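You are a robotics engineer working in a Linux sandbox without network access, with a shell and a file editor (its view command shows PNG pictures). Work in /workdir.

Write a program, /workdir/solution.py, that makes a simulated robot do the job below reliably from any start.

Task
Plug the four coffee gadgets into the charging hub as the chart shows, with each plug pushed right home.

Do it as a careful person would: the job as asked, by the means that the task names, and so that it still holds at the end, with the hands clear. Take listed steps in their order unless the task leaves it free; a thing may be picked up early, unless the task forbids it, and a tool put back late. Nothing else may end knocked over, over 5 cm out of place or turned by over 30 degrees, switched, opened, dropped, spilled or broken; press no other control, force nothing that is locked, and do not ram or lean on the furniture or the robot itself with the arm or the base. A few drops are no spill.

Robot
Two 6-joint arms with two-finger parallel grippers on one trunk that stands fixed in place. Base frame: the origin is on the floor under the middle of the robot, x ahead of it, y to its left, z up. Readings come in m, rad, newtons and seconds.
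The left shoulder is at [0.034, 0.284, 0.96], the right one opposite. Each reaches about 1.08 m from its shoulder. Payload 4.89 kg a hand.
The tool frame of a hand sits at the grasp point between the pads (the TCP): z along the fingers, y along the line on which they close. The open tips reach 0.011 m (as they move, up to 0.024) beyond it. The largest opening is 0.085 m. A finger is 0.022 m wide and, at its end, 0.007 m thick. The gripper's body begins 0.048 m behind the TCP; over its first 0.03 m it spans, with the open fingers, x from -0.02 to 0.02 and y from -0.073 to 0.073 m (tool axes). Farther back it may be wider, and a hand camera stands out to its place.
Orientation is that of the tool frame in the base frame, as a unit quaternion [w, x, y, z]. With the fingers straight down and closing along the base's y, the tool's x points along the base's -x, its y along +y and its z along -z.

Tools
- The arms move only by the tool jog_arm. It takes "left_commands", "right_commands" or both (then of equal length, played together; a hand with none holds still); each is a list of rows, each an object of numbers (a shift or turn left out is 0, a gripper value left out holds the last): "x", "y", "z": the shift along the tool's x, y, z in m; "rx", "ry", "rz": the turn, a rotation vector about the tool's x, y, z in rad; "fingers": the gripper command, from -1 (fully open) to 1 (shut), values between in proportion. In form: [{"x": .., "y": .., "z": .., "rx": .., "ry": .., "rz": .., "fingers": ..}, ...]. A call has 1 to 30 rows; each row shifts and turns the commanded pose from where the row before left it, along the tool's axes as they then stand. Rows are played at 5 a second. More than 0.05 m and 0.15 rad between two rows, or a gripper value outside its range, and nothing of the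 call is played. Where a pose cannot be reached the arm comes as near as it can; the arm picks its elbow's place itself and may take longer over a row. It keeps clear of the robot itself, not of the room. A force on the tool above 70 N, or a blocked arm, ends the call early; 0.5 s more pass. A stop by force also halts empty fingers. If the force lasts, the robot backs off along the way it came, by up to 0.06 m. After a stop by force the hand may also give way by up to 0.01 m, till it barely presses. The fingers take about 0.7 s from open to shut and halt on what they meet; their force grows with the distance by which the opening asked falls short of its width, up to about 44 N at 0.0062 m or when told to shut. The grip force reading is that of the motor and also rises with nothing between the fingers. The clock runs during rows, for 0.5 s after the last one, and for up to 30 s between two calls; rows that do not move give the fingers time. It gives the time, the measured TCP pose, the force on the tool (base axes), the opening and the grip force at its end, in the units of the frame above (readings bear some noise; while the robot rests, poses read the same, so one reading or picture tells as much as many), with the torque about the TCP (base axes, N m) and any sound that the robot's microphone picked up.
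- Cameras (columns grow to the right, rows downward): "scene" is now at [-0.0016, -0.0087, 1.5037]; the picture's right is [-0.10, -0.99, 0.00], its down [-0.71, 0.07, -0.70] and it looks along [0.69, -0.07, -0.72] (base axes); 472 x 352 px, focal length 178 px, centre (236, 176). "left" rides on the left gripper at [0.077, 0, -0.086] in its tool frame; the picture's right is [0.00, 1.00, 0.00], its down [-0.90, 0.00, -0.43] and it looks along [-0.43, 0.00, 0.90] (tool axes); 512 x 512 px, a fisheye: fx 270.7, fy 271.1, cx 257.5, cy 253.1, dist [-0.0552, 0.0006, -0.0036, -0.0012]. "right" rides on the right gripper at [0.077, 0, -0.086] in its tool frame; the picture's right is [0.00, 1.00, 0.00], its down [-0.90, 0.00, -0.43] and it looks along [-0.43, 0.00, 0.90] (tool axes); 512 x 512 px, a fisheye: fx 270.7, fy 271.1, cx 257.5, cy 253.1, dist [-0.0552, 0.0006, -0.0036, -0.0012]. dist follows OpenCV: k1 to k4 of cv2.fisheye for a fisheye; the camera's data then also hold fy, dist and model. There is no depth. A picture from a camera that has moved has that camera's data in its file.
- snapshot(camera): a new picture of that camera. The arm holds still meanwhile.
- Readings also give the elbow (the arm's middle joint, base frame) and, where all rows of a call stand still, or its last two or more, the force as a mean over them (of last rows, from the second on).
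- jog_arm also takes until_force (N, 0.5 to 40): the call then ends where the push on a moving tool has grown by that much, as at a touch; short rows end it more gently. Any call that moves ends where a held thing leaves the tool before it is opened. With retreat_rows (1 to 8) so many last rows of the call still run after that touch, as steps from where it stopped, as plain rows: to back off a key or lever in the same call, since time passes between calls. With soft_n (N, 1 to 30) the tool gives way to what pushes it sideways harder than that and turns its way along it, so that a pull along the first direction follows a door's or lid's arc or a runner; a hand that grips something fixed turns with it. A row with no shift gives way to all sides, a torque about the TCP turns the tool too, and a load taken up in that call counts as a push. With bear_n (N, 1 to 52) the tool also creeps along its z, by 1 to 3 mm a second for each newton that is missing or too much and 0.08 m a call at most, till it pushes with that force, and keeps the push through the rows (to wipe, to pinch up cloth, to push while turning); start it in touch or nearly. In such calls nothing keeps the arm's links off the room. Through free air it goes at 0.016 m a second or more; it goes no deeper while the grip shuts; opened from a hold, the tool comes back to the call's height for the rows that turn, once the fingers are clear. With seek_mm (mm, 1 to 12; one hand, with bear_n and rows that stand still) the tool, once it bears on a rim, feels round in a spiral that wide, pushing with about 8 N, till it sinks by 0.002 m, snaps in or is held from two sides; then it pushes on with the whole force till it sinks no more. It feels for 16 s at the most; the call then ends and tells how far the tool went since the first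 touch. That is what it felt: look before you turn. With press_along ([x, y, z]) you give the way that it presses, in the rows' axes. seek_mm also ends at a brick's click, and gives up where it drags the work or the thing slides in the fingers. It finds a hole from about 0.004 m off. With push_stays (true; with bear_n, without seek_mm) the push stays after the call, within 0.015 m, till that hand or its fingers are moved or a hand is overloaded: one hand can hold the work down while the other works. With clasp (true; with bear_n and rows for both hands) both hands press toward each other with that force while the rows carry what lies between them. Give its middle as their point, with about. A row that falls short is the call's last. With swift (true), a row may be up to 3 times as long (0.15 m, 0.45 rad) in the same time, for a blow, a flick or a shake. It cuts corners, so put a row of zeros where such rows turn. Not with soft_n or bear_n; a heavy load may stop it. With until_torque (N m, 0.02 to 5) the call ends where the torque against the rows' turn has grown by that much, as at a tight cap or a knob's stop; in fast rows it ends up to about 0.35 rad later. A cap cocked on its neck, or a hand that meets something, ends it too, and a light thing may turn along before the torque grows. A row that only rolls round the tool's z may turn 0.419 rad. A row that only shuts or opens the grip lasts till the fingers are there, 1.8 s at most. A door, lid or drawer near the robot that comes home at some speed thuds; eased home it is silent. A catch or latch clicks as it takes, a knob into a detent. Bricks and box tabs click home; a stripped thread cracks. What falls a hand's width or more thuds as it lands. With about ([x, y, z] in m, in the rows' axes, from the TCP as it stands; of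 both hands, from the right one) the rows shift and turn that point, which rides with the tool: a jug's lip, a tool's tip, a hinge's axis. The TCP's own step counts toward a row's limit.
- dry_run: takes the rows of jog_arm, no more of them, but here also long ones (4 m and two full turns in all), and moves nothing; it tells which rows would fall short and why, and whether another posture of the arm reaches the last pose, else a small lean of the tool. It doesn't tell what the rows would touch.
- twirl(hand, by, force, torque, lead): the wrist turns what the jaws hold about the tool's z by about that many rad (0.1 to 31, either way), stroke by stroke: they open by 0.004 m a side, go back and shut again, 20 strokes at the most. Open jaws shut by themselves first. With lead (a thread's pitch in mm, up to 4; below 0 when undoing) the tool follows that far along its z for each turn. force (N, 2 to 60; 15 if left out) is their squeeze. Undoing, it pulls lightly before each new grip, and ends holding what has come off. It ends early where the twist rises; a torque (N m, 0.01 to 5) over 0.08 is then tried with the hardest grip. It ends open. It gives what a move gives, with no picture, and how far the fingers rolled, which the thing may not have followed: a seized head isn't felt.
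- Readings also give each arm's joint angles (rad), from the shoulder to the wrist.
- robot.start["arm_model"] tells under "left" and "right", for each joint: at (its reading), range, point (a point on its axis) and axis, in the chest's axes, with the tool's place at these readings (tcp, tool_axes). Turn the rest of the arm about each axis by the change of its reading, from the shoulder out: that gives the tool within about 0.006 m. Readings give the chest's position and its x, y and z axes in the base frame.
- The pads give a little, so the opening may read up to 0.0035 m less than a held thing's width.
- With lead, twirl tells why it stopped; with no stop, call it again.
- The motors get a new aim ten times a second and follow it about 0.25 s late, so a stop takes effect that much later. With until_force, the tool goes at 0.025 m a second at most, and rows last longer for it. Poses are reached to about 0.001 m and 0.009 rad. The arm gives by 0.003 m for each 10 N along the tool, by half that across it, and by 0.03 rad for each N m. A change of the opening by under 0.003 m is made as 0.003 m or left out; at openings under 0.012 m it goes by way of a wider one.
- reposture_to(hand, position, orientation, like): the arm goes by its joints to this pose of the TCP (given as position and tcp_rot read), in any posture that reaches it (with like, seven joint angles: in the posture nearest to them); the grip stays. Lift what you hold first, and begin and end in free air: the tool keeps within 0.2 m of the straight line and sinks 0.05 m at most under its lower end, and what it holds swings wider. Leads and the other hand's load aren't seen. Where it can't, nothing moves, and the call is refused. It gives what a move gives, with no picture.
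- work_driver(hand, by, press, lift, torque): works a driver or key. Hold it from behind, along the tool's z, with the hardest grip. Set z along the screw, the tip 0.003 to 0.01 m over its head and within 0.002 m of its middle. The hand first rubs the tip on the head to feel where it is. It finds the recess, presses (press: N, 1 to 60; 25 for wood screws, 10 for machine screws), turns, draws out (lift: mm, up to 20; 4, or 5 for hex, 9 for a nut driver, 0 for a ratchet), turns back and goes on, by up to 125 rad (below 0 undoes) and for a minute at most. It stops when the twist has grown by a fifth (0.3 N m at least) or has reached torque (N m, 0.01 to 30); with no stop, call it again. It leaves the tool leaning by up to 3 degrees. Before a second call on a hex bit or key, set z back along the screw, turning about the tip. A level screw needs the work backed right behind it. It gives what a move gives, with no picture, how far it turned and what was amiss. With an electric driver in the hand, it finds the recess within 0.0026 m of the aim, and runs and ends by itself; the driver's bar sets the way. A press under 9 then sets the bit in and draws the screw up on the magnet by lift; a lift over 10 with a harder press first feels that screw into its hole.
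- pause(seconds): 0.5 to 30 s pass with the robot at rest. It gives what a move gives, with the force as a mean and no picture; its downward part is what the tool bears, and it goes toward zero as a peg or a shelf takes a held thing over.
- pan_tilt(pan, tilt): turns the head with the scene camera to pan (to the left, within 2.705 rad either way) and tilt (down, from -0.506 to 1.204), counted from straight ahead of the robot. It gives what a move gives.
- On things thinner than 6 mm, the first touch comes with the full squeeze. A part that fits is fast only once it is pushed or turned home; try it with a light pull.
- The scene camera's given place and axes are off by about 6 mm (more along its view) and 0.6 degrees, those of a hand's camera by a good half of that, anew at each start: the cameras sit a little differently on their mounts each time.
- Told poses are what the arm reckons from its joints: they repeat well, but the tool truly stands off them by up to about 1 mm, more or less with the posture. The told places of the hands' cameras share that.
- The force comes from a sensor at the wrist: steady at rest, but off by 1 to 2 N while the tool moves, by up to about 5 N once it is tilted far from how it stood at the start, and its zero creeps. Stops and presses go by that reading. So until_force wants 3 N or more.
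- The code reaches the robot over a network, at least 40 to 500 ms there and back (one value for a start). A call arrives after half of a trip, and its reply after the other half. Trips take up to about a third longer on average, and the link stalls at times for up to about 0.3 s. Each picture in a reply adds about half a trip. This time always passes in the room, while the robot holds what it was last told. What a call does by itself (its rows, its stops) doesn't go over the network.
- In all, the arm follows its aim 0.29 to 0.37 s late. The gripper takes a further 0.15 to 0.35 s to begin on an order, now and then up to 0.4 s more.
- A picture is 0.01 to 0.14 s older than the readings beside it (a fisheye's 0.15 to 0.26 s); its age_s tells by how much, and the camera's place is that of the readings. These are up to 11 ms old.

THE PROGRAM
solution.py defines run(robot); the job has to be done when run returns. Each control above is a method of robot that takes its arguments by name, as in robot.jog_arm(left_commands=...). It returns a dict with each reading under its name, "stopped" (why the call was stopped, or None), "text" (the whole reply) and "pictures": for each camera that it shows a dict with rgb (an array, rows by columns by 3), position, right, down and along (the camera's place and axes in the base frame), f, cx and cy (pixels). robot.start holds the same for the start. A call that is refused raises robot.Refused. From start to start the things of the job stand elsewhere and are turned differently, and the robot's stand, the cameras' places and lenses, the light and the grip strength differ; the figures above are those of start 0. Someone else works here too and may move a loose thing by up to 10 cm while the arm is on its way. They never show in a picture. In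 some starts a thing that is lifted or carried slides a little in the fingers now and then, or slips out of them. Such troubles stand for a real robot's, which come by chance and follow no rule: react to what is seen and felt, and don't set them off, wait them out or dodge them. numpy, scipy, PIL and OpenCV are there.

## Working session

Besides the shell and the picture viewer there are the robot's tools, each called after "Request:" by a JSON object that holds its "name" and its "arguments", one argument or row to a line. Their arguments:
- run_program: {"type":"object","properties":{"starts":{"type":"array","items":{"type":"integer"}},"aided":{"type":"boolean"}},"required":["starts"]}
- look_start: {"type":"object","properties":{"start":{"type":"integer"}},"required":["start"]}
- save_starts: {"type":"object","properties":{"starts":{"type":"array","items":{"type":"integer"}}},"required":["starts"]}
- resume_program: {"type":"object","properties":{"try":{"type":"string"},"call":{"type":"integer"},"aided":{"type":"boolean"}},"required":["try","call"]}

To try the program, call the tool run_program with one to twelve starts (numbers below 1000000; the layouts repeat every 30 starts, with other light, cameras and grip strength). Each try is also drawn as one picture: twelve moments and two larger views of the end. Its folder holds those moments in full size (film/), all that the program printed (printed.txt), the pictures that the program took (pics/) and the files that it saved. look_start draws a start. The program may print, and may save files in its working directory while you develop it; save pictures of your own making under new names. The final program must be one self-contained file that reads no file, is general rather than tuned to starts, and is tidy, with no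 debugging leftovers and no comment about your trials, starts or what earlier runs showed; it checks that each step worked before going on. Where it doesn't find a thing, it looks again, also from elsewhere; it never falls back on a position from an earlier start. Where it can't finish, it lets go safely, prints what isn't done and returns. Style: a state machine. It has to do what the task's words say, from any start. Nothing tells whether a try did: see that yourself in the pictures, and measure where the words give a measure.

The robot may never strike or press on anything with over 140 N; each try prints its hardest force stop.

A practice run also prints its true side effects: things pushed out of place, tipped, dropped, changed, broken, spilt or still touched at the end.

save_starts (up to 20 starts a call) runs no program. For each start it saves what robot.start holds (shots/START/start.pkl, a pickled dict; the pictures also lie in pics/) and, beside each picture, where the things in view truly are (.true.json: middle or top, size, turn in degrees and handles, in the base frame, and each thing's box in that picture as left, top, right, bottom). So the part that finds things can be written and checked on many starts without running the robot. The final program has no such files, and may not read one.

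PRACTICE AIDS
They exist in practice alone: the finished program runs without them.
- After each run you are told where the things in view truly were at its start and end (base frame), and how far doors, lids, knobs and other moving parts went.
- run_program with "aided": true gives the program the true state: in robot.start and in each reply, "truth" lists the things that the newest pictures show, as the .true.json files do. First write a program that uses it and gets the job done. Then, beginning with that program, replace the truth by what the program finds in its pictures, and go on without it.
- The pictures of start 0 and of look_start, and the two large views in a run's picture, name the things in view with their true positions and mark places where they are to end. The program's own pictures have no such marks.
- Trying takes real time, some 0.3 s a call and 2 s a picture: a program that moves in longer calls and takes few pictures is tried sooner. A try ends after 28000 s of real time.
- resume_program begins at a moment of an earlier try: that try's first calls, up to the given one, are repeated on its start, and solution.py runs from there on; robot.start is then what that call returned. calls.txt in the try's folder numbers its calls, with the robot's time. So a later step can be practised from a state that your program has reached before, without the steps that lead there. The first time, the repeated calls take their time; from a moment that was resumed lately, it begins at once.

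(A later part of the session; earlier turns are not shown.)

```bash
cd /workdir && cat src/x_job.py | head -450
```

```text
# ---------------------------------------------------------------- what is known

@dataclass
class Gadget:
    hand: str                   # the one on its side of the hub
    socket: Pose
    label: np.ndarray


@dataclass(eq=False)
class Plug:
    colour: str
    kind: str
    port: int
    gadget: Gadget
    home: bool = False
    was_home: bool = False
    tries: int = 0
    lies: Pose = None                               # on the table, as last seen
    cable: list = field(default_factory=list)       # as far as it can be followed from here
    under: set = field(default_factory=set)         # the colours of the leads that pass over that
    bad_grasps: list = field(default_factory=list)  # the places at which it could not be taken

    def __str__(self):
        return f"the {self.kind} {self.colour} plug"


@dataclass
class Shift:
    """How a plug is to be moved on the table."""
    hand: str
    hold: Pose                  # on its body or cable
    width: float
    lean: float
    held: Pose                  # the plug in the tool's frame
    spot: Pose


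class Scene:
    """The hub, the gadgets and the leads as they were last seen, and what can be done with them."""

    def __init__(self):
        self.hubs = {}          # as each arm reckons it
        self.gadgets = []
        self.plugs = []
        self.litter = {}        # by colour, the places on the table that show it

    @property
    def hub(self):
        return next(iter(self.hubs.values()))

    def table(self, hand):
        return self.hubs[hand].place[2] - PORT_HEIGHT

    def socket_of(self, plug, hand=None):
        if plug.kind == "round":
            return plug.gadget.socket
        return port_pose(self.hubs[hand] if hand else self.hub, plug.port)

    def lead(self, colour):
        return [plug for plug in self.plugs if plug.colour == colour]

    def other_end(self, plug):
        return next(end for end in self.lead(plug.colour) if end is not plug)

    def update(self, maps):
        """Takes each part of the table from the map that saw it most nearly from above."""
        def nearest(y):
            return np.argmin([np.abs(y - each.view.pose.place[1]) for each in maps], axis=0)

        def is_near(table_map, place):
            return any(maps[nearest(place[1] + margin)] is table_map for margin in (-0.01, 0.01))

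        for colour in COLOUR_WEIGHTS:
            points = [table_map.points(colour) for table_map in maps]
            self.litter[colour] = np.vstack([each[nearest(each[:, 1]) == k] for k, each in enumerate(points)])
            finds = [(table_map, kinds) for table_map in maps for kinds in table_map.find_plugs(colour)
                     if is_near(table_map, kinds["round"][1].place)]
            self.place_ends(colour, finds, [maps[nearest(self.socket_of(end).place[1])].view
                                            for end in self.lead(colour)])
        for plug in self.plugs:
            if plug.lies is not None and plug.colour != "white":
                self.claim_nose(plug)

    def place_ends(self, colour, finds, socket_views):
        """Shares the finds out to a lead's plugs. One that was home counts as out only on good evidence."""
        options = []
        for plug, view in zip(self.lead(colour), socket_views):
            sure = 0.82 if plug.home else 0.68
            doubt = 0.8 if plug.home and plug.kind == "round" else 0.4
            stays = plug.home and shows_plug(view, colour, self.socket_of(plug))
            options.append([(0.0, None, None)] + [
                (kinds[plug.kind][0] - doubt, kinds[plug.kind][1], table_map) for table_map, kinds in finds
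                if likeness(kinds) > sure and not stays and self.is_loose(colour, kinds[plug.kind][1])])
        pairs = [(a, b) for a, b in itertools.product(*options)
                 if a[1] is None or b[1] is None or np.linalg.norm(a[1].place - b[1].place) > 0.012]
        for plug, (_, pose, table_map) in zip(self.lead(colour), max(pairs, key=lambda p: p[0][0] + p[1][0])):
            plug.lies, plug.home = pose, plug.home and pose is None
            plug.cable = [] if pose is None else table_map.trace(colour, pose)
            plug.under = set() if pose is None else table_map.crossings(colour, plug.cable)

    def claim_nose(self, plug):
        """A plug's metal nose looks white, but belongs to its own lead."""
        white = self.litter["white"]
        on_nose = gaps(white, *plug.lies.apply([[BODY_HALF, 0, 0], [BODY_HALF + NOSE, 0, 0]])) < 0.008
        self.litter[plug.colour] = np.vstack([self.litter[plug.colour], white[on_nose]])
        self.litter["white"] = white[~on_nose]

    def is_loose(self, colour, pose):
        """Whether a thing that looks like a plug is away from the plugs of that colour that are home."""
        return all(np.linalg.norm((pose.place - self.socket_of(plug).place)[:2]) > 0.035
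                   for plug in self.lead(colour) if plug.home)

    def litter_for(self, plug, steps, gone=()):
        """The places that show a lead, but for this plug, so many steps of its cable and the leads that are gone."""
        own, ends = self.litter[plug.colour], plug.lies.apply([[-BODY_HALF, 0, 0], [BODY_HALF + NOSE, 0, 0]])
        own = own[gaps(own, *ends) > PLUG_WIDTH[plug.kind] / 2 + 0.004]
        for pose in plug.cable[:steps]:
            own = own[gaps(own, pose.place, pose.place) > CABLE_WIDTH + 0.002]
        return np.vstack([own] + [points for colour, points in self.litter.items()
                                  if colour not in (plug.colour, *gone)])

    def is_open(self, hand, pose):
        """Whether the tool can stand at a pose by the table, and above it."""
        forward, aside, _ = self.hub.inverse().apply(pose.place)
        return (forward > 0.01 - TABLE_DEPTH and abs(aside) < TABLE_HALF_WIDTH
                and spare_reach(hand, pose) > 0.005 and spare_reach(hand, pose.shifted(0.06 * UP)) > 0.001
                and room_before_tray(pose, self.hub, [gadget.socket for gadget in self.gadgets]) > 0.003)

    def hands_for(self, plug, lies, margin=0.0):
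        """The hands that can take a plug from this pose to its socket; first the one on its gadget's side."""
        def is_able(hand):
            socket, grasp = self.socket_of(plug, hand), grasp_pose(lies, self.table(hand))
            at_socket = tool_pose(socket.apply([-0.025, 0.0, 0.02]), socket.heading, LEAN)
            return spare_reach(hand, at_socket) > 0.01 and spare_reach(hand, grasp) > margin and self.is_open(hand, grasp)

        hands = [plug.gadget.hand, OTHER[plug.gadget.hand]] if plug.kind == "flat" else [plug.gadget.hand]
        return [hand for hand in hands if is_able(hand)]

    def hindrance(self, plug, steps, hold, width, gone=()):
        """What speaks against taking a plug, or its cable so many steps behind it."""
        cost = crowding(self.litter_for(plug, steps + 7, gone), hold, width)
        for colour in {other.colour for other in self.plugs if other.home} - {plug.colour}:
            points = self.litter[colour]
            in_the_air = points[self.hub.inverse().apply(points)[:, 0] > -1.3 * TOUCHDOWN]
            cost += np.interp(gaps(in_the_air, hold.place, hold.place).min(initial=1.0), (0.015, 0.04), (150, 0))
        return cost + 200 * sum(np.linalg.norm(place - hold.place) < 0.012 for place in plug.bad_grasps)

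    def free_spots(self, plug, wish):
        """Poses near a wished place from which the plug could be put in, with their costs, the cheapest first."""
        litter, other_end = self.litter_for(plug, 25), self.other_end(plug)
        spots = []
        for forward, aside in itertools.product(np.arange(0.06 - TABLE_DEPTH, -0.07, 0.015),
                                                np.arange(0.04 - TABLE_HALF_WIDTH, TABLE_HALF_WIDTH - 0.04, 0.015)):
            place = np.r_[self.hub.apply([forward, aside, 0.0])[:2], plug.lies.place[2]]
            if other_end.home and np.linalg.norm(place - self.socket_of(other_end).place) > CABLE_LENGTH - 0.08:
                continue
            for yaw in (0.0, 0.5, -0.5, 1.0, -1.0, 1.5, -1.5):
                clearance = gaps(litter, place - 0.03 * ahead(yaw), place + 0.015 * ahead(yaw)).min(initial=1.0)
                closeness = np.interp(clearance, (0.0, 0.03, 0.045), (0.3, 0.025, 0.0))
                cost = np.linalg.norm((place - wish)[:2]) + closeness + 0.03 * yaw ** 2
                spots.append((cost, Pose(place, attitude(yaw))))
        spots.sort(key=lambda pair: pair[0])
        return list(itertools.islice((pair for pair in spots if self.hands_for(plug, pair[1], 0.035)), 300))

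    def plan_shift(self, plug):
        """The easiest way to bring a plug to a free spot, or None."""
        holds = [(0, plug.lies, PLUG_WIDTH[plug.kind], 0.0)]
        holds += [(steps, pose, CABLE_WIDTH, BODY_HALF + BOOT + TRACE_STEP * steps)
                  for steps, pose in enumerate(plug.cable[:30]) if steps >= 3]
        holds = [(0.002 * self.hindrance(plug, *hold[:3]) + 1.5 * hold[3], *hold[1:]) for hold in holds]
        spots = self.free_spots(plug, plug.lies.apply([-0.04, 0.0, 0.0]))
        best = (math.inf, None)
        for hold_cost, pose, width, behind in sorted(holds, key=lambda hold: hold[0]):
            for hand, lean in itertools.product(HANDS, (0.0, LEAN, -LEAN)):
                for flip in (0.0, math.pi):
                    hold = Pose(pose.place, attitude(pose.heading + flip))
                    grasp = grasp_pose(hold, self.table(hand), lean)
                    grasp_cost = hold_cost + 0.1 * abs(lean) + 0.02 * abs(hold.heading) - 0.02 * spare_reach(hand, grasp)
                    if not spots or grasp_cost + spots[0][0] > best[0] or not self.is_open(hand, grasp):
                        continue
                    held = grasp.inverse() @ pose.shifted(behind * pose.axes[:, 0])
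                    cost, spot = next((pair for pair in spots if self.is_open(hand, pair[1] @ held.inverse())),
                                      (math.inf, None))
                    if grasp_cost + cost < best[0]:
                        best = (grasp_cost + cost, Shift(hand, hold, width, lean, held, spot))
        return best[1]

    def plan_laying(self, plug, hand, held):
        """Tool poses that lay a hanging lead down, from a free spot for its loose end to before the plug's socket."""
        socket, loose = self.socket_of(plug, hand), self.other_end(plug)
        litter = np.vstack([points for colour, points in self.litter.items() if colour != plug.colour])
        waiting = np.array([other.lies.place for other in self.plugs
                            if other.lies is not None and other.colour != plug.colour]).reshape(-1, 3)
        side = np.sign(self.socket_of(loose).place[1] - socket.place[1])
        options = []
        for places in arcs(socket.apply([-TOUCHDOWN, 0.0, self.table(hand) - socket.place[2]])):
            forward, aside, _ = self.hub.inverse().apply(places).T
            if forward.min() < 0.04 - TABLE_DEPTH or forward.max() > -0.07 or abs(aside).max() > TABLE_HALF_WIDTH - 0.05:
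                continue
            end = landing(places)
            clearance = gaps(litter, end.apply([-0.035, 0.0, 0.0]), end.apply([0.025, 0.0, 0.0])).min(initial=1.0)
            nearest = np.linalg.norm(waiting[:, None] - places, axis=2).min(axis=1)
            from_edge = TABLE_DEPTH + self.hub.inverse().apply(end.place)[0]
            cost = (np.interp(clearance, (0.0, 0.03, 0.06), (10.0, 2.5, 0.0))
                    + np.interp(nearest, (0.015, 0.045), (1.5, 0.0)).sum()
                    + np.interp(from_edge, (0.04, 0.07, 0.11), (8.0, 2.0, 0.0))
                    + 0.4 * end.heading ** 2 + 5.0 * (side * (end.place[1] - socket.place[1]) < 0))
            options.append((cost, places, end))
        for _, places, end in sorted(options, key=lambda option: option[0]):
            poses = laying_poses(hand, places, held)
            if min(spare_reach(hand, pose) for pose in poses) > 0.015 and self.hands_for(loose, end, 0.04):
                return poses
        raise Trouble(f"there is no room for the {plug.colour} lead")

    def siding(self, hand):
        return self.hubs[hand] @ Pose(SIDINGS[hand], np.eye(3))

    def is_blocked(self, plug, gone=()):
        return (not self.hands_for(plug, plug.lies)
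                or self.hindrance(plug, 0, plug.lies, PLUG_WIDTH[plug.kind], gone) > 30)

    def bight(self, colour):
        """The part of the table that a plugged-in lead spans: its right and left edge and its depth, from the hub."""
        right, left = sorted(self.hub.inverse().apply(self.socket_of(end).place)[1] for end in self.lead(colour))
        return right - 0.03, left + 0.03, BODY_HALF + 0.4 * math.sqrt(max(CABLE_LENGTH ** 2 - (left - right) ** 2, 0.0))

    def covering(self, colours, right, left, depth):
        """How badly a lead that spans this part of the table would lie over the loose ones of these colours."""
        def inside(poses):
            forward, aside, _ = self.hub.inverse().apply([pose.place for pose in poses]).T
            return np.min([aside - right, left - aside, forward + depth], axis=0).max()

        return sum(np.interp(inside([plug.lies]), (-0.035, 0.0), (0.0, 6.0 if plug.kind == "flat" else 2.5))
                   + np.interp(inside([plug.lies] + plug.cable), (0.0, 0.1), (0.0, 1.0))
                   for plug in self.plugs if plug.colour in colours and plug.lies is not None)

    def ways_with(self, plug, waiting, aside):
        """The costs of putting a lead in now (under None) and of setting it aside (under the hand to do that).

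        waiting are the plugs of the leads that still lie where they were seen; aside those set aside, by hand.
        """
        colours = {other.colour for other in waiting}
        right, left, depth = self.bight(plug.colour)
        spanned = sum(right < self.bight(other.colour)[0] + 0.05 and self.bight(other.colour)[1] - 0.05 < left
                      for other in (*waiting, *aside.values()))
        ways = {None: self.covering(colours, right, left, depth) + 0.6 * spanned}
        for hand in self.hands_for(plug, plug.lies):
            if hand not in aside and plug.kind == "flat" and not self.other_end(plug).was_home:
                middle = SIDINGS[hand][1]
                ways[hand] = (1.0 + plug.tries + 1.5 * (hand != plug.gadget.hand)
                              + 0.5 * self.covering(colours, middle - 0.1, middle + 0.065, TABLE_DEPTH))
        return ways

    def best_order(self, plugs, gone, aside):
        """The cheapest order in which to begin at these plugs, one of each loose lead: its cost and its steps."""
        best = (math.inf if plugs else 0.0, [])
        for plug in plugs:
            waiting = [other for other in plugs if other is not plug]
            over = {colour for end in self.lead(plug.colour) for colour in end.under}
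            effort = (3.0 * self.is_blocked(plug, gone) + 2.0 * (plug.kind == "round")
                      + 0.7 * sum(other.colour in over for other in waiting))
            for hand, cost in self.ways_with(plug, waiting, aside).items():
                later, steps = self.best_order(waiting, (*gone, plug.colour), {**aside, hand: plug} if hand else aside)
                if effort + cost + later < best[0]:
                    best = (effort + cost + later, [(plug, hand)] + steps)
        return best

    def next_step(self, plugs):
        """The plug to go on with, and the hand that is to set its lead aside, or None if it is to be put in.

        A lead that is half in is finished first. Others are begun at the flat plug, lest that roll over.
        """
        for plug in plugs:
            if self.other_end(plug).home:
                return plug, None
        firsts = [plug for plug in plugs if plug.kind == "flat" or self.other_end(plug) not in plugs]
        _, steps = self.best_order(firsts, (), {})
        return steps[0]


# ---------------------------------------------------------------- the job

class Job:
    """The state machine: each state is a method that returns the next one."""

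    def __init__(self, robot):
        self.arms = Arms(robot)
        self.scene = Scene()
        self.hand = "right"         # the one at work; the other is parked
        self.parked = set()
        self.unsure = set(HANDS)    # the sides on which the gadgets have to be looked for
        self.troubles = 0
        self.plug = None            # the one being handled
        self.held = None            # its pose in the tool's frame
        self.to_siding = False      # whether its lead is to be set aside
        self.shift = None           # how it is being moved on the table, if it is
        self.socket = None          # the one that it is lined up with

    # ---- helpers

    @property
    def hub(self):
        return self.scene.hubs[self.hand]

    @property
    def table(self):
        return self.scene.table(self.hand)

    @property
    def aim(self):
        return self.arms.aim[self.hand]

    def move(self, *goals, **options):
        self.parked.discard(self.hand)
        self.arms.move(self.hand, *goals, **options)

    def look(self):
        return self.arms.look(self.hand)

    def park(self, hand):
        if hand not in self.parked:
            self.arms.move(hand, tool_pose([0.55, 0.42 * SIDE[hand], 1.02], 0.0, 0.3))
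            self.parked.add(hand)

    def use(self, hand):
        self.park(OTHER[hand])
        self.hand = hand

    def shuffle(self):
        """A small change of viewpoint, which is another after each trouble."""
        return (0.0, 0.03, -0.03, 0.015, -0.015)[self.troubles % 5]

    def sweep(self):
        """The gadgets on the working hand's side."""
        side, views = SIDE[self.hand], []
        for distance in (0.13, 0.22, 0.31, 0.40):
            target = self.hub.apply([0.0, side * distance + self.shuffle(), 0.0])
            self.move(aimed_at(target, (0.02, 0.0, 0.11), self.hub.heading, 0.8), opening=0.05)
            views.append(self.look())
        return [Gadget(self.hand, socket, label_of(views, socket))
                for socket in find_sockets(views, self.hub, (0.12 * side, 0.47 * side))]

    def push_to_rail(self, socket):
        """Slides a gadget back with two finger tips, lifting its front feet over the tray's edge."""
        forward = self.hub.axes[:, 0]
        tips = np.array([-FINGER_HALF_WIDTH, 0.0, 0.021])

        def short_of_rail():
            return (self.hub.place - self.arms.pose(self.hand).apply(tips)) @ forward

        def is_caught(force):
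            self.arms.feel(self.hand, forward * (short_of_rail() + 0.012), force, 0.002)
            return short_of_rail() > 0.006

        place = np.r_[socket.place[:2], self.hub.place[2] + 0.002] - 0.015 * forward
        start = aimed_at(place, tips, self.hub.heading, 0.5)
        over = start.shifted(0.05 * UP - 0.02 * forward)
        self.move(over, start)
        if is_caught(20) and is_caught(40):
            self.arms.feel(self.hand, 0.005 * forward + 0.016 * UP, 25)
            self.move(self.aim.shifted(-0.02 * forward), start)
            is_caught(20)
        self.move(self.aim.shifted(-0.02 * forward), over)

    def view_of_table(self, aside):
        pose = tool_pose(self.hub.apply([-0.09, aside, 0.225 - PORT_HEIGHT]))
        while spare_reach(self.hand, pose) < 0.02:
            pose = pose.shifted([-0.01, 0.005 * SIDE[self.hand], 0.0])
        self.move(pose)
        return self.look()

    def view_of_plug(self):
        """A view from as nearly above the plug as is safe and in reach."""
        lies, sockets = self.plug.lies, [gadget.socket for gadget in self.scene.gadgets]
        for part in np.linspace(0.0, 1.0, 8):
            place = lies.place + (0.077 - 0.089 * part) * ahead(lies.heading) + (0.155 - 0.035 * part) * UP
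            pose = tool_pose(place, lies.heading, part * LEAN)
            if spare_reach(self.hand, pose) > 0.02 and room_before_tray(pose, self.hub, sockets) > 0.04:
                break
        self.move(pose)
        return self.look()

    def sight(self, view, within):
        """Finds the plug anew in a view, near where it was seen last."""
        plug, last = self.plug, self.plug.lies
        table_map = TableMap(view, self.hub, last.place, (within + 0.045, within + 0.045))
        found = [kinds[plug.kind] for kinds in table_map.find_plugs(plug.colour)
                 if likeness(kinds) > 0.65 and last.distance(kinds[plug.kind][1]) < within]
        if not found:
            raise Trouble(f"{plug} is not where it was")
        plug.lies = max(found, key=lambda pair: pair[0] - 3 * last.distance(pair[1]))[1]

    def hover(self, grasp, width):
        """Opens the fingers for this width over a grasp, and looks."""
        self.move(grasp.shifted(0.105 * UP), grasp.shifted(0.065 * UP), opening=width + 2 * FINGER_GAP)
        return self.look()

    def take(self, grasp):
        """Lowers the fingers till they are just clear of the table, and shuts them."""
        self.move(grasp.shifted(0.016 * UP), step=0.02)
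        if self.arms.feel(self.hand, -0.0185 * UP, 4):
            if self.arms.pose(self.hand).place[2] > grasp.place[2] + 0.006:
                raise Trouble("something is under the fingers")
            self.move(self.aim.shifted(0.0012 * UP))
        self.arms.grip(self.hand, 0.0)
        self.check_hold()
        self.plug.bad_grasps.clear()

    def check_hold(self):
        if not 0.001 < self.arms.opening(self.hand) < 0.022:
            raise Trouble(f"the fingers do not hold {self.plug}")

    def holds_squarely(self):
        least, most = SQUARE_HOLD[self.plug.kind]
        return least < self.arms.opening(self.hand) < most

    def tool_before(self, socket, gap, lift=0.0):
        """The tool pose that has the held plug's tip this far before a socket."""
        plug = socket.shifted(-(BODY_HALF + NOSE + gap) * socket.axes[:, 0] + lift * UP)
        return plug @ self.held.inverse()

    def depth_in(self, socket):
        tip = (self.arms.pose(self.hand) @ self.held).apply([BODY_HALF + NOSE, 0.0, 0.0])
        return (tip - socket.place) @ socket.axes[:, 0]

    def tow(self, *goals):
        """Carries the plug; a lead whose other end is home must not be pulled taut."""
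        limits = {"until_force": 8} if self.scene.other_end(self.plug).was_home else {}
        self.move(*goals, step=0.02, turn=0.08, **limits)

    def lower_lead(self, top, *way):
        """Takes a hanging lead to the first pose, lets it come to rest, and goes on through the others."""
        self.move(top, step=0.012)
        self.arms.rest(2.0)
        self.move(*way, step=0.02)

    def press(self, stroke, force):
        """Pushes the plug toward its socket unless it has snapped in already; tells whether it has by now."""
        if "snap" not in self.arms.heard:
            self.arms.feel(self.hand, stroke * self.socket.axes[:, 0], force)
        return "snap" in self.arms.heard

    # ---- states

    def orient(self):
        """Goes on with the first thing that is not known yet."""
        if self.troubles >= MOST_TROUBLES:
```

```bash
cd /workdir && sed -n 447,700p src/x_job.py; cat src/y_run.py; cat src/h_grasp.py
```

```text
    def orient(self):
        """Goes on with the first thing that is not known yet."""
        if self.troubles >= MOST_TROUBLES:
            return None
        for hand in HANDS:
            if hand not in self.scene.hubs or hand in self.unsure:
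                self.use(hand)
                return self.find_gadgets if hand in self.scene.hubs else self.find_hub
        return self.survey if self.scene.plugs else self.read_chart

    def find_hub(self):
        self.move(tool_pose([0.62, 0.04 * SIDE[self.hand] + 4 * self.shuffle(), 0.98], 0.0, 0.5))
        hub, sightings = find_hub(self.look()), []
        if hub is None:
            raise Trouble("the hub is not to be seen")
        for spot, yaw, lean, roll in CALIBRATION_VIEWS:
            while spare_reach(self.hand, aimed_at(hub.place, spot, yaw, lean, roll)) < 0.015 and abs(yaw) < 1.0:
                yaw -= 0.05 * SIDE[self.hand]
            self.move(aimed_at(hub.place, spot, yaw, lean, roll))
            view = self.look()
            sightings.append((view, find_ports(view, hub)))
        if sum(len(pixels) for _, pixels in sightings) < 14:
            raise Trouble("too few of the hub's ports are to be seen")
        correction, hub, error = calibrate(sightings, hub)
        if error > 0.5:
            raise Trouble("the pictures of the hub do not agree")
        self.arms.correction[self.hand], self.scene.hubs[self.hand] = correction, hub
        return self.orient

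    def find_gadgets(self):
        """Sets the gadgets on one side against the rail, which holds them when a plug is pushed in."""
        for gadget in sorted(self.sweep(), key=lambda gadget: -abs(gadget.socket.place[1] - self.hub.place[1])):
            self.push_to_rail(gadget.socket)
        found, known = self.sweep(), self.scene.gadgets
        if self.scene.plugs:
            for gadget in found:
                same = max(known, key=lambda other: correlation(other.label, gadget.label))
                same.hand, same.socket = gadget.hand, gadget.socket
        else:
            self.scene.gadgets = [gadget for gadget in known if gadget.hand != self.hand] + found
        self.unsure.discard(self.hand)
        return self.orient

    def read_chart(self):
        gadgets = self.scene.gadgets
        if len(gadgets) != 4:
            self.unsure.update(HANDS)
            raise Trouble(f"{len(gadgets)} gadgets were found instead of four")
        approach = tool_pose(self.hub.apply([-0.115, self.shuffle(), 0.25]), self.hub.heading, 0.9)
        self.move(approach, tool_pose(self.hub.apply([0.015, self.shuffle(), 0.25]), self.hub.heading, 1.25))
        rows = read_chart(self.look(), self.hub, [gadget.label for gadget in gadgets])
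        self.move(approach)
        if rows is None:
            raise Trouble("the chart cannot be read")
        self.scene.plugs = [Plug(colour, kind, port, gadgets[index])
                            for port, (colour, index) in enumerate(rows) for kind in PLUG_WIDTH]
        return self.orient

    def survey(self):
        maps = []
        for hand in (self.hand, OTHER[self.hand]):
            self.use(hand)
            for aside in MAP_VIEWS:
                view = self.view_of_table(aside * SIDE[hand] + self.shuffle())
                maps.append(TableMap(view, self.hub, view.pose.place, (0.18, 0.36)))
        self.scene.update(maps)
        return self.choose

    def choose(self):
        scene = self.scene
        loose = [plug for plug in scene.plugs if not plug.home and plug.tries < MOST_TRIES]
        if not loose:
            return None
        seen = [plug for plug in loose if plug.lies is not None]
        if not seen:
            loose[0].tries += 1
            raise Trouble(f"{loose[0]} is not to be seen")
        plug, siding = scene.next_step(seen)
        plug.tries += 1
        self.plug, self.to_siding = plug, siding is not None
        self.shift = scene.plan_shift(plug) if scene.is_blocked(plug) else None
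        if self.shift is not None:
            self.use(self.shift.hand)
            return self.catch
        hands = scene.hands_for(plug, plug.lies)
        if not hands:
            raise Trouble(f"{plug} is out of reach")
        self.use(siding or hands[0])
        return self.pick

    def catch(self):
        """Takes a plug, or its cable, so as to move it on the table."""
        shift = self.shift
        self.plug.bad_grasps.append(shift.hold.place)
        view = self.hover(grasp_pose(shift.hold, self.table, shift.lean), shift.width)
        hold = TableMap(view, self.hub, shift.hold.place, (0.06, 0.06)).centred(self.plug.colour, shift.hold)
        if hold is None:
            raise Trouble(f"{self.plug} is not where it was")
        self.take(grasp_pose(hold, self.table, shift.lean))
        self.held = shift.held
        return self.lay_down

    def put_back(self):
        """Finds a free spot for the plug in hand. A flat one that stands on edge is tipped over there."""
        if self.plug.kind == "flat" and self.arms.opening(self.hand) < 0.014:
            self.held = self.held @ Pose(-0.008 * UP, attitude(0.0, 0.0, 0.7 * (-1) ** self.plug.tries))
        for _, spot in self.scene.free_spots(self.plug, self.aim.place):
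            if self.scene.is_open(self.hand, spot @ self.held.inverse()):
                self.shift = Shift(self.hand, None, PLUG_WIDTH[self.plug.kind], LEAN, self.held, spot)
                return self.lay_down
        raise Trouble(f"there is no free spot for {self.plug}")

    def lay_down(self):
        """A plug that hangs by its cable is drawn backward onto the spot, so that it lies straight."""
        spot = self.shift.spot
        goal = spot @ self.held.inverse()
        run_up = (0.045 if self.shift.width == CABLE_WIDTH else -0.02) * spot.axes[:, 0]
        lifted = Pose(np.r_[self.aim.place[:2], goal.place[2] + CARRY_HEIGHT], self.aim.axes)
        self.tow(lifted, goal.shifted(run_up + CARRY_HEIGHT * UP), goal.shifted(0.014 * UP))
        self.arms.feel(self.hand, -0.013 * UP, 4)
        return self.let_go

    def pick(self):
        """Takes a plug by its body, so as to put it in."""
        plug = self.plug
        plug.bad_grasps.append(plug.lies.place)
        above = self.view_of_plug()
        self.sight(above, 0.06)
        near = self.hover(grasp_pose(plug.lies, self.table), PLUG_WIDTH[plug.kind])
        self.sight(near, 0.025)
        plug.lies = fit_plug([above, near], plug.kind, plug.colour, plug.lies, ON_TABLE_SPREAD)
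        self.take(grasp_pose(plug.lies, self.table))
        tool = self.arms.pose(self.hand)
        axes = attitude(angles_of(tool.axes @ FINGERS_DOWN)[0], angles_of(plug.lies.axes)[1])
        self.held = Pose(tool.inverse().apply(plug.lies.place) * [1, 0, 1], tool.axes.T @ axes)
        if not self.holds_squarely():
            return self.put_back
        return self.carry if self.scene.other_end(plug).was_home else self.lift_clear

    def lift_clear(self):
        """Draws the whole lead up off the table, which rids it of the other leads and of its twist."""
        place = self.plug.lies.apply([-0.045, 0.0, 0.0])
        place = np.array([min(place[0], self.hub.place[0] - 0.11), place[1], self.table])
        top = hanging_pose(self.hand, place, LIFT_HEIGHT) @ self.held.inverse()
        self.move(self.aim.shifted(0.05 * UP), top, step=0.02)
        self.check_hold()
        return self.set_aside if self.to_siding else self.lay_out

    def set_aside(self):
        """Coils a lead down at the table's end, where the others will not come to lie over it."""
        spot = self.scene.siding(self.hand)
        self.lower_lead(*laying_poses(self.hand, coil(spot), self.held))
        self.shift = Shift(self.hand, None, PLUG_WIDTH[self.plug.kind], LEAN, self.held, spot)
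        return self.lay_down

    def lay_out(self):
        """Lays a lead down so that its loose end is free, and brings the held plug before its socket."""
        socket = self.scene.socket_of(self.plug, self.hand)
        self.lower_lead(*self.scene.plan_laying(self.plug, self.hand, self.held), self.tool_before(socket, 0.09, 0.015))
        self.socket = socket
        return self.line_up

    def carry(self):
        self.socket = self.scene.socket_of(self.plug, self.hand)
        lifted = self.aim.shifted(CARRY_HEIGHT * UP)
        before = self.tool_before(self.socket, 0.07, 0.035)
        clear = lifted.shifted([min(before.place[0] - lifted.place[0], 0.0), 0.0, 0.0])
        self.tow(lifted, clear, before, self.tool_before(self.socket, 0.09, 0.015))
        return self.line_up

    def line_up(self):
        """Sees how the plug sits in the fingers and, from close by, where the socket is."""
        plug = self.plug
        if not self.holds_squarely():
            raise Trouble(f"{plug} has slipped in the fingers")
        view, tool = self.look(), self.arms.pose(self.hand)
        seen = fit_plug([view], plug.kind, plug.colour, tool @ self.held, IN_HAND_SPREAD[plug.kind])
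        self.held = tool.inverse() @ seen
        self.move(self.tool_before(self.socket, 0.022), step=0.02)
        place = (find_port if plug.kind == "flat" else find_socket)(self.look(), self.socket, 0.006)
        if place is None:
            self.unsure.update([self.hand] if plug.kind == "round" else [])
            raise Trouble(f"the socket for {plug} is not where it was")
        self.socket = Pose(place, self.socket.axes)
        return self.push_home

    def push_home(self):
        """Tries the socket's mouth with light pushes; where the nose enters, pushes till it snaps."""
        socket, face = self.socket, math.inf
        self.arms.heard = ""
        for left, up in SEARCH_STEPS:
            back = self.aim.shifted(-max(self.depth_in(socket) + 0.004, 0.0) * socket.axes[:, 0])
            self.move(back, self.tool_before(socket.shifted(socket.axes @ [0.0, left, up]), 0.004), step=0.01)
            self.check_hold()
            self.press(0.013, 10)
            face = min(face, self.depth_in(socket))
            if self.press(0.013, 22) or self.depth_in(socket) > face + 0.002:
                self.press(0.025, 32)
                break
        if "snap" not in self.arms.heard:
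            self.unsure.update([self.hand] if self.plug.kind == "round" else [])
            raise Trouble(f"{self.plug} does not snap into its socket")
        self.plug.home = self.plug.was_home = True
        return self.let_go

    def let_go(self):
        """Opens wider than any plug, so that nothing stays caught between the fingers, and draws back."""
        self.held = self.socket = self.shift = None
        self.arms.grip(self.hand, np.clip(self.arms.opening(self.hand) + 0.012, 0.028, 0.042))
        away = self.aim.shifted(0.03 * UP - 0.03 * self.aim.axes[:, 2])
        self.move(away, away.shifted([-0.05, 0.0, 0.05]), step=0.02)
        return self.orient

    def recover(self):
        """After a trouble: lays down what is still held, and takes the hand out of the way."""
        if self.held is None or self.arms.opening(self.hand) < 0.001:
            return self.let_go
        if self.socket is not None:
            socket, self.socket = self.socket, None
            self.move(self.aim.shifted(-0.04 * socket.axes[:, 0]), step=0.01)
            return self.put_back
        self.held = None
        upright = tool_pose(self.aim.place, self.hub.heading, LEAN)
        self.move(upright, upright.shifted(min(self.table + 0.1 - upright.place[2], 0.0) * UP), step=0.02)
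        self.arms.feel(self.hand, (self.table + 0.03 - self.aim.place[2]) * UP, 4, 0.004)
        return self.let_go

    def finish(self):
        """Takes the hands clear and tells what is not done."""
        for hand in (self.hand, *HANDS):
            try:
                self.arms.grip(hand, 0.03)
                self.park(hand)
            except Trouble as trouble:
                print(f"Trouble: {trouble}.")
        undone = [str(plug) for plug in self.scene.plugs if not plug.home] if self.scene.plugs else ["any plug"]
        print("Not plugged in: " + ", ".join(undone) + "." if undone else "All eight plugs are home.")


def run(robot):
    job = Job(robot)
    state = job.orient
    while state is not None:
        try:
            state = state()
        except (Trouble, robot.Refused) as trouble:
            print(f"Trouble: {trouble}.")
            job.troubles += 1
            state = job.recover if job.troubles < MOST_TROUBLES + 4 else None
    job.finish()


# ---------------------------------------------------------------- grasps

def grasp_pose(plug, table, lean=LEAN):
    """The tool with its finger tips on the table, on both sides of a plug or a cable."""
    pose = tool_pose(plug.place, plug.heading, lean)
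    tips = FINGER_REACH * pose.axes[:, 2]
    pose.place[:2] -= tips[:2] + 0.004 * ahead(plug.heading)[:2]
    pose.place[2] = table - tips[2] + FINGER_HALF_WIDTH * abs(math.sin(lean)) + 0.0005
    return pose


def hanging_pose(hand, place, height):
    """A plug whose cable hangs down onto a place from a height. High up it tilts, for the arm's reach."""
    part = np.clip((height - 0.12) / 0.3, 0.0, 1.0)
    outward = place - ARM_BASE * [1, SIDE[hand], 1]
    yaw, pitch = part * math.atan2(outward[1], outward[0]), part * 0.95
    boot = place + height * UP + CABLE_BEND * (1 - math.sin(pitch)) * ahead(yaw)
    axes = attitude(yaw, pitch)
    return Pose(boot + (BOOT + BODY_HALF) * axes[:, 0], axes)


def arcs(end):
    """Ways to lay a lead on the table, each as places from its loose end to the given one."""
    parts = np.linspace(0.0, 1.0, 22)
    shapes = (parts, 0.5 - 0.5 * np.cos(math.pi * parts), parts ** 2, 1 - (1 - parts) ** 2)
    for side, first, bend, shape in itertools.product((1, -1), np.arange(1.3, 3.2, 0.15), np.arange(-0.4, 3.9, 0.15),
                                                      shapes):
        yaws = side * (first - bend * shape)
        steps = LAID_LENGTH / len(parts) * np.column_stack([np.cos(yaws), np.sin(yaws), 0 * yaws])
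        yield end + np.vstack([np.cumsum(steps, axis=0)[::-1], np.zeros(3)])


def coil(spot):
    """Places from a lead's loose end round to behind a spot, the way that the lead curls by itself."""
    turns = np.linspace(-0.2, -4.6, 23)
    return spot.apply(np.column_stack([0.095 * np.cos(turns) - 0.085, 0.1 * np.sin(turns) - 0.045,
                                       np.full_like(turns, -AXIS_HEIGHT)]))


def laying_poses(hand, places, held):
    """Tool poses that lower a hanging lead onto places, from its loose end on."""
    heights = HANGING_LENGTH + 0.015 - np.linspace(0.0, LAID_LENGTH, len(places))
    return [hanging_pose(hand, place, height) @ held.inverse()
            for place, height in [(places[0], LIFT_HEIGHT), *zip(places, heights)]]


def landing(arc):
    """Where the loose plug comes to lie: the stiff cable drags it a little way along the arc."""
    along = arc[3] - arc[11]
    return Pose((2 * arc[0] + arc[10]) / 3, attitude(math.atan2(along[1], along[0])))


def gripper_outline():
    """Points on the outside of the nearly shut gripper, its camera and the wrist."""
    levels = [(0.024, 0.011, 0.022), (-0.012, 0.014, 0.026), (-0.025, 0.02, 0.045), (-0.07, 0.02, 0.067),
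              (-0.095, 0.04, 0.042), (-0.16, 0.042, 0.042), (-0.25, 0.045, 0.045)]
    points = [(x * across, y * along, z) for z, across, along in levels for x in (-1, 1) for y in (-1, 1)]
    return np.vstack([points, CAMERA_MOUNT + 0.025 * np.array(list(itertools.product((-1, 1), repeat=3)))])


def room_before_tray(pose, hub, sockets):
    """The gap between the gripper and the tray, the hub and the gadgets."""
    points = hub.inverse().apply(pose.apply(gripper_outline()))
    front = np.where(points[:, 2] < TRAY_HEIGHT - PORT_HEIGHT + 0.003, -TRAY_LIP, 0.0)
    for socket in sockets:
        socket = hub.inverse() @ socket
        aside = points[:, 1] - socket.place[1]
        face = socket.place[0] - np.clip(aside, -0.065, 0.065) * math.tan(socket.heading)
        front = np.where(np.abs(aside) < 0.09, np.minimum(front, face), front)
    return float((front - points[:, 0]).min())


def crowding(litter, pose, width):
    """How many square mm of the litter are in the way of fingers that take this width at a pose."""
    forward, left, _ = np.abs(pose.inverse().apply(litter) + [0.004, 0.0, 0.0]).T
    return 4.0 * np.sum((forward < FINGER_HALF_WIDTH + 0.004) & (left < width / 2 + FINGER_GAP + FINGER_THICKNESS))
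```

```bash
cd /workdir && cat src/c_view.py src/d_hub.py src/e_gadgets.py src/f_chart.py; cat dev/order.py; cat dev/ed.py
```

```text
# ---------------------------------------------------------------- pictures

class View:
    """A picture of a hand's fisheye camera, without its colour cast and its mount's error."""

    def __init__(self, picture, correction):
        rgb = np.asarray(picture["rgb"], np.float32)
        lit = rgb[rgb.min(axis=2) > 25]
        cast = np.median(lit / lit.mean(axis=1, keepdims=True), axis=0) if len(lit) else 1.0
        self.rgb = (rgb / cast).astype(np.float32)
        self.grey = self.rgb.mean(axis=2)
        u, _, vt = np.linalg.svd(np.array([picture[k] for k in ("right", "down", "along")]).T)
        self.told = Pose(np.array(picture["position"], float), u @ vt)
        self.focal = np.array([picture["f"], picture.get("fy", picture["f"])])
        self.centre = np.array([picture["cx"], picture["cy"]])
        self.lens = np.r_[np.array(picture["dist"], float)[::-1], 1.0]
        self.correct(correction)

    def correct(self, correction):
        self.pose = self.told @ Pose(correction[:3], Rotation.from_rotvec(correction[3:]).as_matrix())

    def project(self, points):
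        local = (np.asarray(points) - self.pose.place) @ self.pose.axes
        radius = np.hypot(local[..., 0], local[..., 1]) + 1e-12
        angle = np.minimum(np.arctan2(radius, local[..., 2]), 1.5)
        scale = angle * np.polyval(self.lens, angle * angle) / radius
        return local[..., :2] * scale[..., None] * self.focal + self.centre

    def rays(self, pixels):
        flat = (np.asarray(pixels, float) - self.centre) / self.focal
        radius = np.linalg.norm(flat, axis=-1, keepdims=True) + 1e-12
        angle = radius
        for _ in range(10):
            angle = np.minimum(radius / np.polyval(self.lens, angle * angle), 1.5)
        local = np.concatenate([np.sin(angle) * flat / radius, np.cos(angle)], axis=-1)
        return local @ self.pose.axes.T

    def sample(self, points, image=None, outside=0.0):
        """The picture's values (grey unless another image is given) at a grid of points."""
        return lookup(self.grey if image is None else image, self.project(points), outside)


def lookup(image, pixels, outside=0.0):
    pixels = pixels.astype(np.float32)
    return cv2.remap(image, pixels[..., 0], pixels[..., 1], cv2.INTER_LINEAR, borderValue=outside)


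def chroma(rgb, colour):
    """How strongly each pixel shows a lead's colour; the wooden tray shows little of any."""
    return np.maximum(rgb @ np.array(COLOUR_WEIGHTS[colour], np.float32), 0.0)


def tint(rgb, colour):
    """The same, whether in light or in shade."""
    return chroma(rgb, colour) / (rgb.max(axis=-1) + 12.0)


def wall_grid(centre, yaw, across, heights, step):
    """Points of an upright plane as one facing it along yaw would see them in a picture."""
    right = np.arange(across[0], across[1] + step / 2, step)
    up = np.arange(heights[1], heights[0] - step / 2, -step)
    return centre - right[None, :, None] * leftward(yaw) + up[:, None, None] * UP


def match(image, template):
    """Normalised correlation, given at the place of the template's middle."""
    scores = np.nan_to_num(cv2.matchTemplate(image, template, cv2.TM_CCOEFF_NORMED))
    rows, columns = template.shape[0] // 2, template.shape[1] // 2
    return np.pad(scores, ((rows, rows), (columns, columns)), constant_values=-1.0)


def vertex(before, at, after):
    """Where the parabola through three neighbouring values peaks, from the middle one."""
    bend = before - 2 * at + after
    return np.clip(0.5 * (before - after) / np.minimum(bend, -1e-9), -0.5, 0.5)


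def peak(scores, grid):
    """The best score and the point of the grid where it lies, between the grid's steps."""
    row, column = np.unravel_index(np.argmax(scores[1:-1, 1:-1]), np.subtract(scores.shape, 2))
    row, column = row + 1, column + 1
    point = (grid[row, column]
             + vertex(*scores[row, column - 1:column + 2]) * (grid[0, 1] - grid[0, 0])
             + vertex(*scores[row - 1:row + 2, column]) * (grid[1, 0] - grid[0, 0]))
    return float(scores[row, column]), point


def correlation(first, second):
    first, second = first - first.mean(), second - second.mean()
    return float((first * second).sum() / (np.linalg.norm(first) * np.linalg.norm(second) + 1e-9))


def drawn(shade, half_width, half_height, step, blur):
    """A template: shade(right, up) over a small rectangle, blurred as a picture is."""
    columns, rows = round(half_width / step), round(half_height / step)
    right, up = np.meshgrid(np.arange(-4 * columns, 4 * columns + 1) * step / 4,
                            np.arange(4 * rows, -4 * rows - 1, -1) * step / 4)
    fine = cv2.GaussianBlur(shade(right, up).astype(np.float32), (0, 0), 4 * blur / step)
    return np.ascontiguousarray(fine[::4, ::4])


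# ---------------------------------------------------------------- the hub

def port_shade(right, up):
    return 1.0 - ((np.abs(right) < 0.0066) & (np.abs(up) < 0.0028))


def hub_shade(right, up):
    from_port = right - (np.clip(np.floor(right / PORT_PITCH), -2, 1) + 0.5) * PORT_PITCH
    digit = (np.abs(from_port) < 0.004) & (np.abs(up - 0.0185) < 0.007)
    face = (np.abs(right) < HUB_HALF_WIDTH) & (up > -0.015)
    return np.where(face, port_shade(from_port, up) - 0.5 * digit, 0.4)


def port_pose(hub, index):
    """A port of the hub, counted from 0 at the left; its first axis points into it."""
    return hub.shifted(hub.axes[:, 1] * (1.5 - index) * PORT_PITCH)


def find_hub(view):
    """The middle of the hub's row of ports, roughly, or None."""
    template = drawn(hub_shade, 0.102, 0.024, 0.0015, 0.0012)
    best = (0.55, None)
    for distance in np.arange(0.74, 1.0, 0.008):
        grid = wall_grid(np.array([distance, 0.0, 0.0]), 0.0, (-0.42, 0.42), (0.66, 0.92), 0.0015)
        best = max(best, peak(match(view.sample(grid), template), grid), key=lambda found: found[0])
    return None if best[1] is None else Pose(best[1], np.eye(3))


def find_port(view, port, margin):
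    """The point of the hub's face where the view shows this port, or None."""
    grid = wall_grid(port.place, port.heading, (-margin - 0.009, margin + 0.009),
                     (-margin - 0.006, margin + 0.006), 0.0003)
    score, point = peak(match(view.sample(grid), drawn(port_shade, 0.0084, 0.0054, 0.0003, 0.0006)), grid)
    return point if score > 0.8 else None


def find_ports(view, hub):
    """The pixel of each port that the view shows, by its index."""
    grid = wall_grid(hub.place, hub.heading, (-0.135, 0.135), (-0.06, 0.06), 0.001)
    score, middle = peak(match(view.sample(grid), drawn(hub_shade, 0.102, 0.024, 0.001, 0.001)), grid)
    if score < 0.4:
        return {}
    points = {index: find_port(view, port_pose(Pose(middle, hub.axes), index), 0.006) for index in range(4)}
    return {index: view.project(point) for index, point in points.items() if point is not None}


def calibrate(sightings, hub):
    """Fits the camera's error on its mount, and the hub, to (view, port pixels) pairs."""
    def hub_of(values):
        return Pose(hub.place + values[6:9], attitude(hub.heading + values[9]))

    def errors(values):
        parts = [values[:3] / 0.003, values[3:6] / 0.006, values[6:9] / 0.05]
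        for view, pixels in sightings:
            view.correct(values[:6])
            parts += [(view.project(port_pose(hub_of(values), index).place) - pixel) / 0.2
                      for index, pixel in pixels.items()]
        return np.concatenate(parts)

    fit = least_squares(errors, np.zeros(10), x_scale=0.003)
    fit = least_squares(errors, fit.x, x_scale=0.003, loss="soft_l1", f_scale=2.0)
    return fit.x[:6], hub_of(fit.x), 0.2 * float(np.median(np.abs(fit.fun[9:])))


# ---------------------------------------------------------------- the gadgets

def socket_scores(image, step):
    """How much each place looks like a dark hole in a bare face, with or without a bright rim."""
    def shade(hole, rim):
        return lambda right, up: np.select([np.hypot(right, up) < 0.0031, np.hypot(right, up) < 0.0043],
                                           [hole, rim])

    return np.max([match(image, drawn(shade(hole, rim), 0.007, 0.0065, step, 0.0006))
                   for hole, rim in ((-1.0, 0.3), (-0.7, 0.7), (-0.35, 1.0))], axis=0)


def find_socket(view, socket, margin):
    """The point of the gadget's face where the view shows this socket, or None."""
    grid = wall_grid(socket.place, socket.heading, (-margin - 0.007, margin + 0.007),
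                     (-margin - 0.0065, margin + 0.0065), 0.00025)
    score, point = peak(socket_scores(view.sample(grid), 0.00025), grid)
    return point if score > 0.65 else None


def meeting_point(views, points):
    """The point nearest to the lines from each view's camera through its point."""
    across = [np.eye(3) - np.outer(ray, ray)
              for ray in (unit(point - view.pose.place) for view, point in zip(views, points))]
    return np.linalg.solve(sum(across), sum(a @ view.pose.place for a, view in zip(across, views)))


def face_heading(views, place, guess):
    """The turn of an upright face at which its lettering looks the same in two views."""
    yaws = guess + np.arange(-0.4, 0.41, 0.02)
    scores = []
    for yaw in yaws:
        grid = wall_grid(place, yaw, (-0.04, 0.04), (-0.005, 0.0165), 0.0005)
        scores.append(correlation(*(view.sample(grid) for view in views)))
    best = 1 + int(np.argmax(scores[1:-1]))
    return yaws[best] + 0.02 * vertex(*scores[best - 1:best + 2]), scores[best]


def refine_socket(views, place, yaw):
    """The socket's pose from the two views nearest to it, or None."""
    views = sorted(views, key=lambda view: np.linalg.norm(view.pose.place - place))[:2]
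    for margin in (0.004, 0.002):
        points = [find_socket(view, Pose(place, attitude(yaw)), margin) for view in views]
        if any(point is None for point in points):
            return None
        place = meeting_point(views, points)
        yaw, likeness = face_heading(views, place, yaw)
    return Pose(place, attitude(yaw)) if likeness > 0.55 else None


def find_sockets(views, hub, span):
    """The sockets that lie within a span to the left (above 0) or right of the hub's middle."""
    step = 0.0006
    found = []
    for depth in np.arange(-0.06, 0.02, 0.002):
        grid = wall_grid(hub.place + depth * hub.axes[:, 0], hub.heading,
                         (-max(span), -min(span)), (-0.0165, 0.0085), step)
        scores = np.sort([socket_scores(view.sample(grid), step) for view in views], axis=0)[-2:].mean(axis=0)
        tops = (scores > 0.55) & (scores == cv2.dilate(scores, np.ones((15, 41), np.uint8)))
        found += zip(scores[tops], grid[tops])
    sockets = []
    for _, place in sorted(found, key=lambda candidate: -candidate[0])[:30]:
        if all(abs((place - socket.place) @ hub.axes[:, 1]) > 0.07 for socket in sockets):
            socket = refine_socket(views, place, hub.heading)
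            if socket is not None:
                sockets.append(socket)
    return sockets



# ---------------------------------------------------------------- the chart

def label_of(views, socket):
    """The name over a gadget's socket, as the two nearest views show it."""
    grid = wall_grid(socket.place, socket.heading, (-0.037, 0.037), (0.0085, 0.0175), 0.0005)
    views = sorted(views, key=lambda view: np.linalg.norm(view.pose.place - socket.place))[:2]
    return views[0].sample(grid) + views[1].sample(grid)


def find_stripe(tints):
    """The left and right end of the longest level stripe in a picture of 1 mm steps, or None."""
    count, parts, boxes, _ = cv2.connectedComponentsWithStats((tints > 0.16).astype(np.uint8))
    stripes = [k for k in range(1, count) if 120 < boxes[k, 2] < 260 and boxes[k, 3] < 28]
    if not stripes:
        return None
    rows, columns = np.nonzero(parts == max(stripes, key=lambda k: tints[parts == k].sum()))
    ends = np.array([columns.min(), columns.max()])
    return np.c_[ends, np.polyval(np.polyfit(columns, rows, 1), ends)]


def name_likeness(ink, stripe, label):
    """How well a gadget's label matches the name that is written right of a stripe."""
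    along = stripe[1] - stripe[0]
    right, down = np.meshgrid(np.arange(-0.08, 1.05, 0.005), np.arange(-0.15, 0.06, 0.005))
    name = lookup(ink, stripe[1] + right[..., None] * along + down[..., None] * [-along[1], along[0]])
    return max(float(match(name, cv2.resize(label, (width, 21))).max()) for width in range(150, 204, 2))


def read_chart(view, hub, labels):
    """The lead's colour and the index of the gadget's label for each port in turn, or None."""
    axes = attitude(hub.heading, -CHART_LEAN)
    right, up = np.meshgrid(np.arange(-0.45, 0.45, 0.001), np.arange(0.25, -0.25, -0.001))
    grid = Pose(hub.place + hub.axes @ CHART_PLACE, axes).apply(np.dstack([0 * up, -right, up]))
    rgb = view.sample(grid, view.rgb)
    grey = rgb.mean(axis=2)
    stripes = {colour: find_stripe(tint(rgb, colour)) for colour in HUES}
    if any(stripe is None for stripe in stripes.values()):
        return None
    coloured = sorted(stripes, key=lambda colour: stripes[colour][:, 1].mean())
    ends = np.array([stripes[colour].ravel() for colour in coloured])
    best = (0.6, None)
    for white_row in range(4):
        line, misfit = np.polyfit(np.delete(np.arange(4), white_row), ends, 1, full=True)[:2]
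        if misfit[1::2].max() > 30:
            continue
        likeness = np.array([[name_likeness(-grey, (row * line[0] + line[1]).reshape(2, 2), label)
                              for label in labels] for row in range(4)])
        rows, gadgets = linear_sum_assignment(likeness, maximize=True)
        colours = coloured[:white_row] + ["white"] + coloured[white_row:]
        best = max(best, (likeness[rows, gadgets].min(), list(zip(colours, gadgets))), key=lambda b: b[0])
    return best[1]
exec(open('/workdir/dev/plan.py').read())
COL={'white':(255,255,255),'red':(255,80,80),'green':(60,255,60),'blue':(80,160,255)}
def dense(pts): return np.vstack([np.linspace(a,b,12) for a,b in zip(pts,pts[1:])])
ims=[]
for lay in map(int,sys.argv[1:]):
    S=Scene(); S.hubs,S.gadgets,S.plugs,S.litter,im=pickle.load(open(f'/workdir/tmp/lay{lay}.pkl','rb')); hy=S.hub.place[1]
    im=np.ascontiguousarray(im*0.6); px=lambda p:(int(round((hy+0.66-p[1])/0.0026)),int(round((0.90-p[0])/0.0026)))
    out=[]; t0=time.time(); k=0
    while any(q.lies is not None for q in S.plugs):
        p,side=S.next_step([q for q in S.plugs if q.lies is not None]); e=int(S.is_blocked(p)); h=side or S.hands_for(p,p.lies)[0]; k+=1; p.tries+=1
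        out.append(f"{p.colour[0]}{'^' if side else ''}{'!'*e}{h[0]}")
        held=grasp_pose(p.lies,S.table(h)).inverse()@p.lies; o=S.other_end(p)
        for q in S.plugs: q.under=set(q.under)-{p.colour}
        if side:
            spot=S.siding(h); pts=coil(spot); poses=laying_poses(h,pts,held)
            if min(spare_reach(h,q) for q in poses)<0.015: out.append('REACH')
            p.lies=spot; o.lies=spot.shifted([0,-0.08,0]); p.cable=[Pose(a,np.eye(3)) for a in pts]; o.cable=[]; p.under={}; o.under={}; S.litter[p.colour]=dense(pts[3:])
        else:
            poses=S.plan_laying(p,h,held); pts=[(q@held).apply([-0.023,0,0]) for q in poses]
            a,b=(S.socket_of(q).place for q in S.lead(p.colour)); r,l,sag=S.bight(p.colour); T=np.linspace(0,math.pi,200)[:,None]
            bight=(a+b)/2+np.sign(np.cos(T))*abs(np.cos(T))**.5*(a-b)/2*1.15-np.sin(T)**.7*sag*S.hub.axes[:,0]; S.litter[p.colour]=np.vstack([bight,bight+0.002])
            for q in S.lead(p.colour): q.home=q.was_home=True; q.lies=None; q.cable=[]; q.under={}
        for a,b in zip(pts,pts[1:]): cv2.line(im,px(a),px(b),COL[p.colour],1)
        cv2.putText(im,str(k),px(pts[0]),0,.45,COL[p.colour],1)
    print(lay,out,round(time.time()-t0,1)); ims.append(label(im,f"{lay} "+' '.join(out)))
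sheet(ims,3)
def sub(p,old,new):
    s=open(p).read(); assert s.count(old)==1,(p,old,s.count(old)); open(p,'w').write(s.replace(old,new))
def between(p,a,b,new):
    s=open(p).read(); assert s.count(a)==1,(a,s.count(a)); i=s.index(a); j=s.index(b,i); open(p,'w').write(s[:i]+new+s[j:])
A,B,C,G,H,X=('/workdir/src/'+f for f in('a_geometry.py','b_arm.py','c_view.py','g_plugs.py','h_grasp.py','x_job.py'))
```

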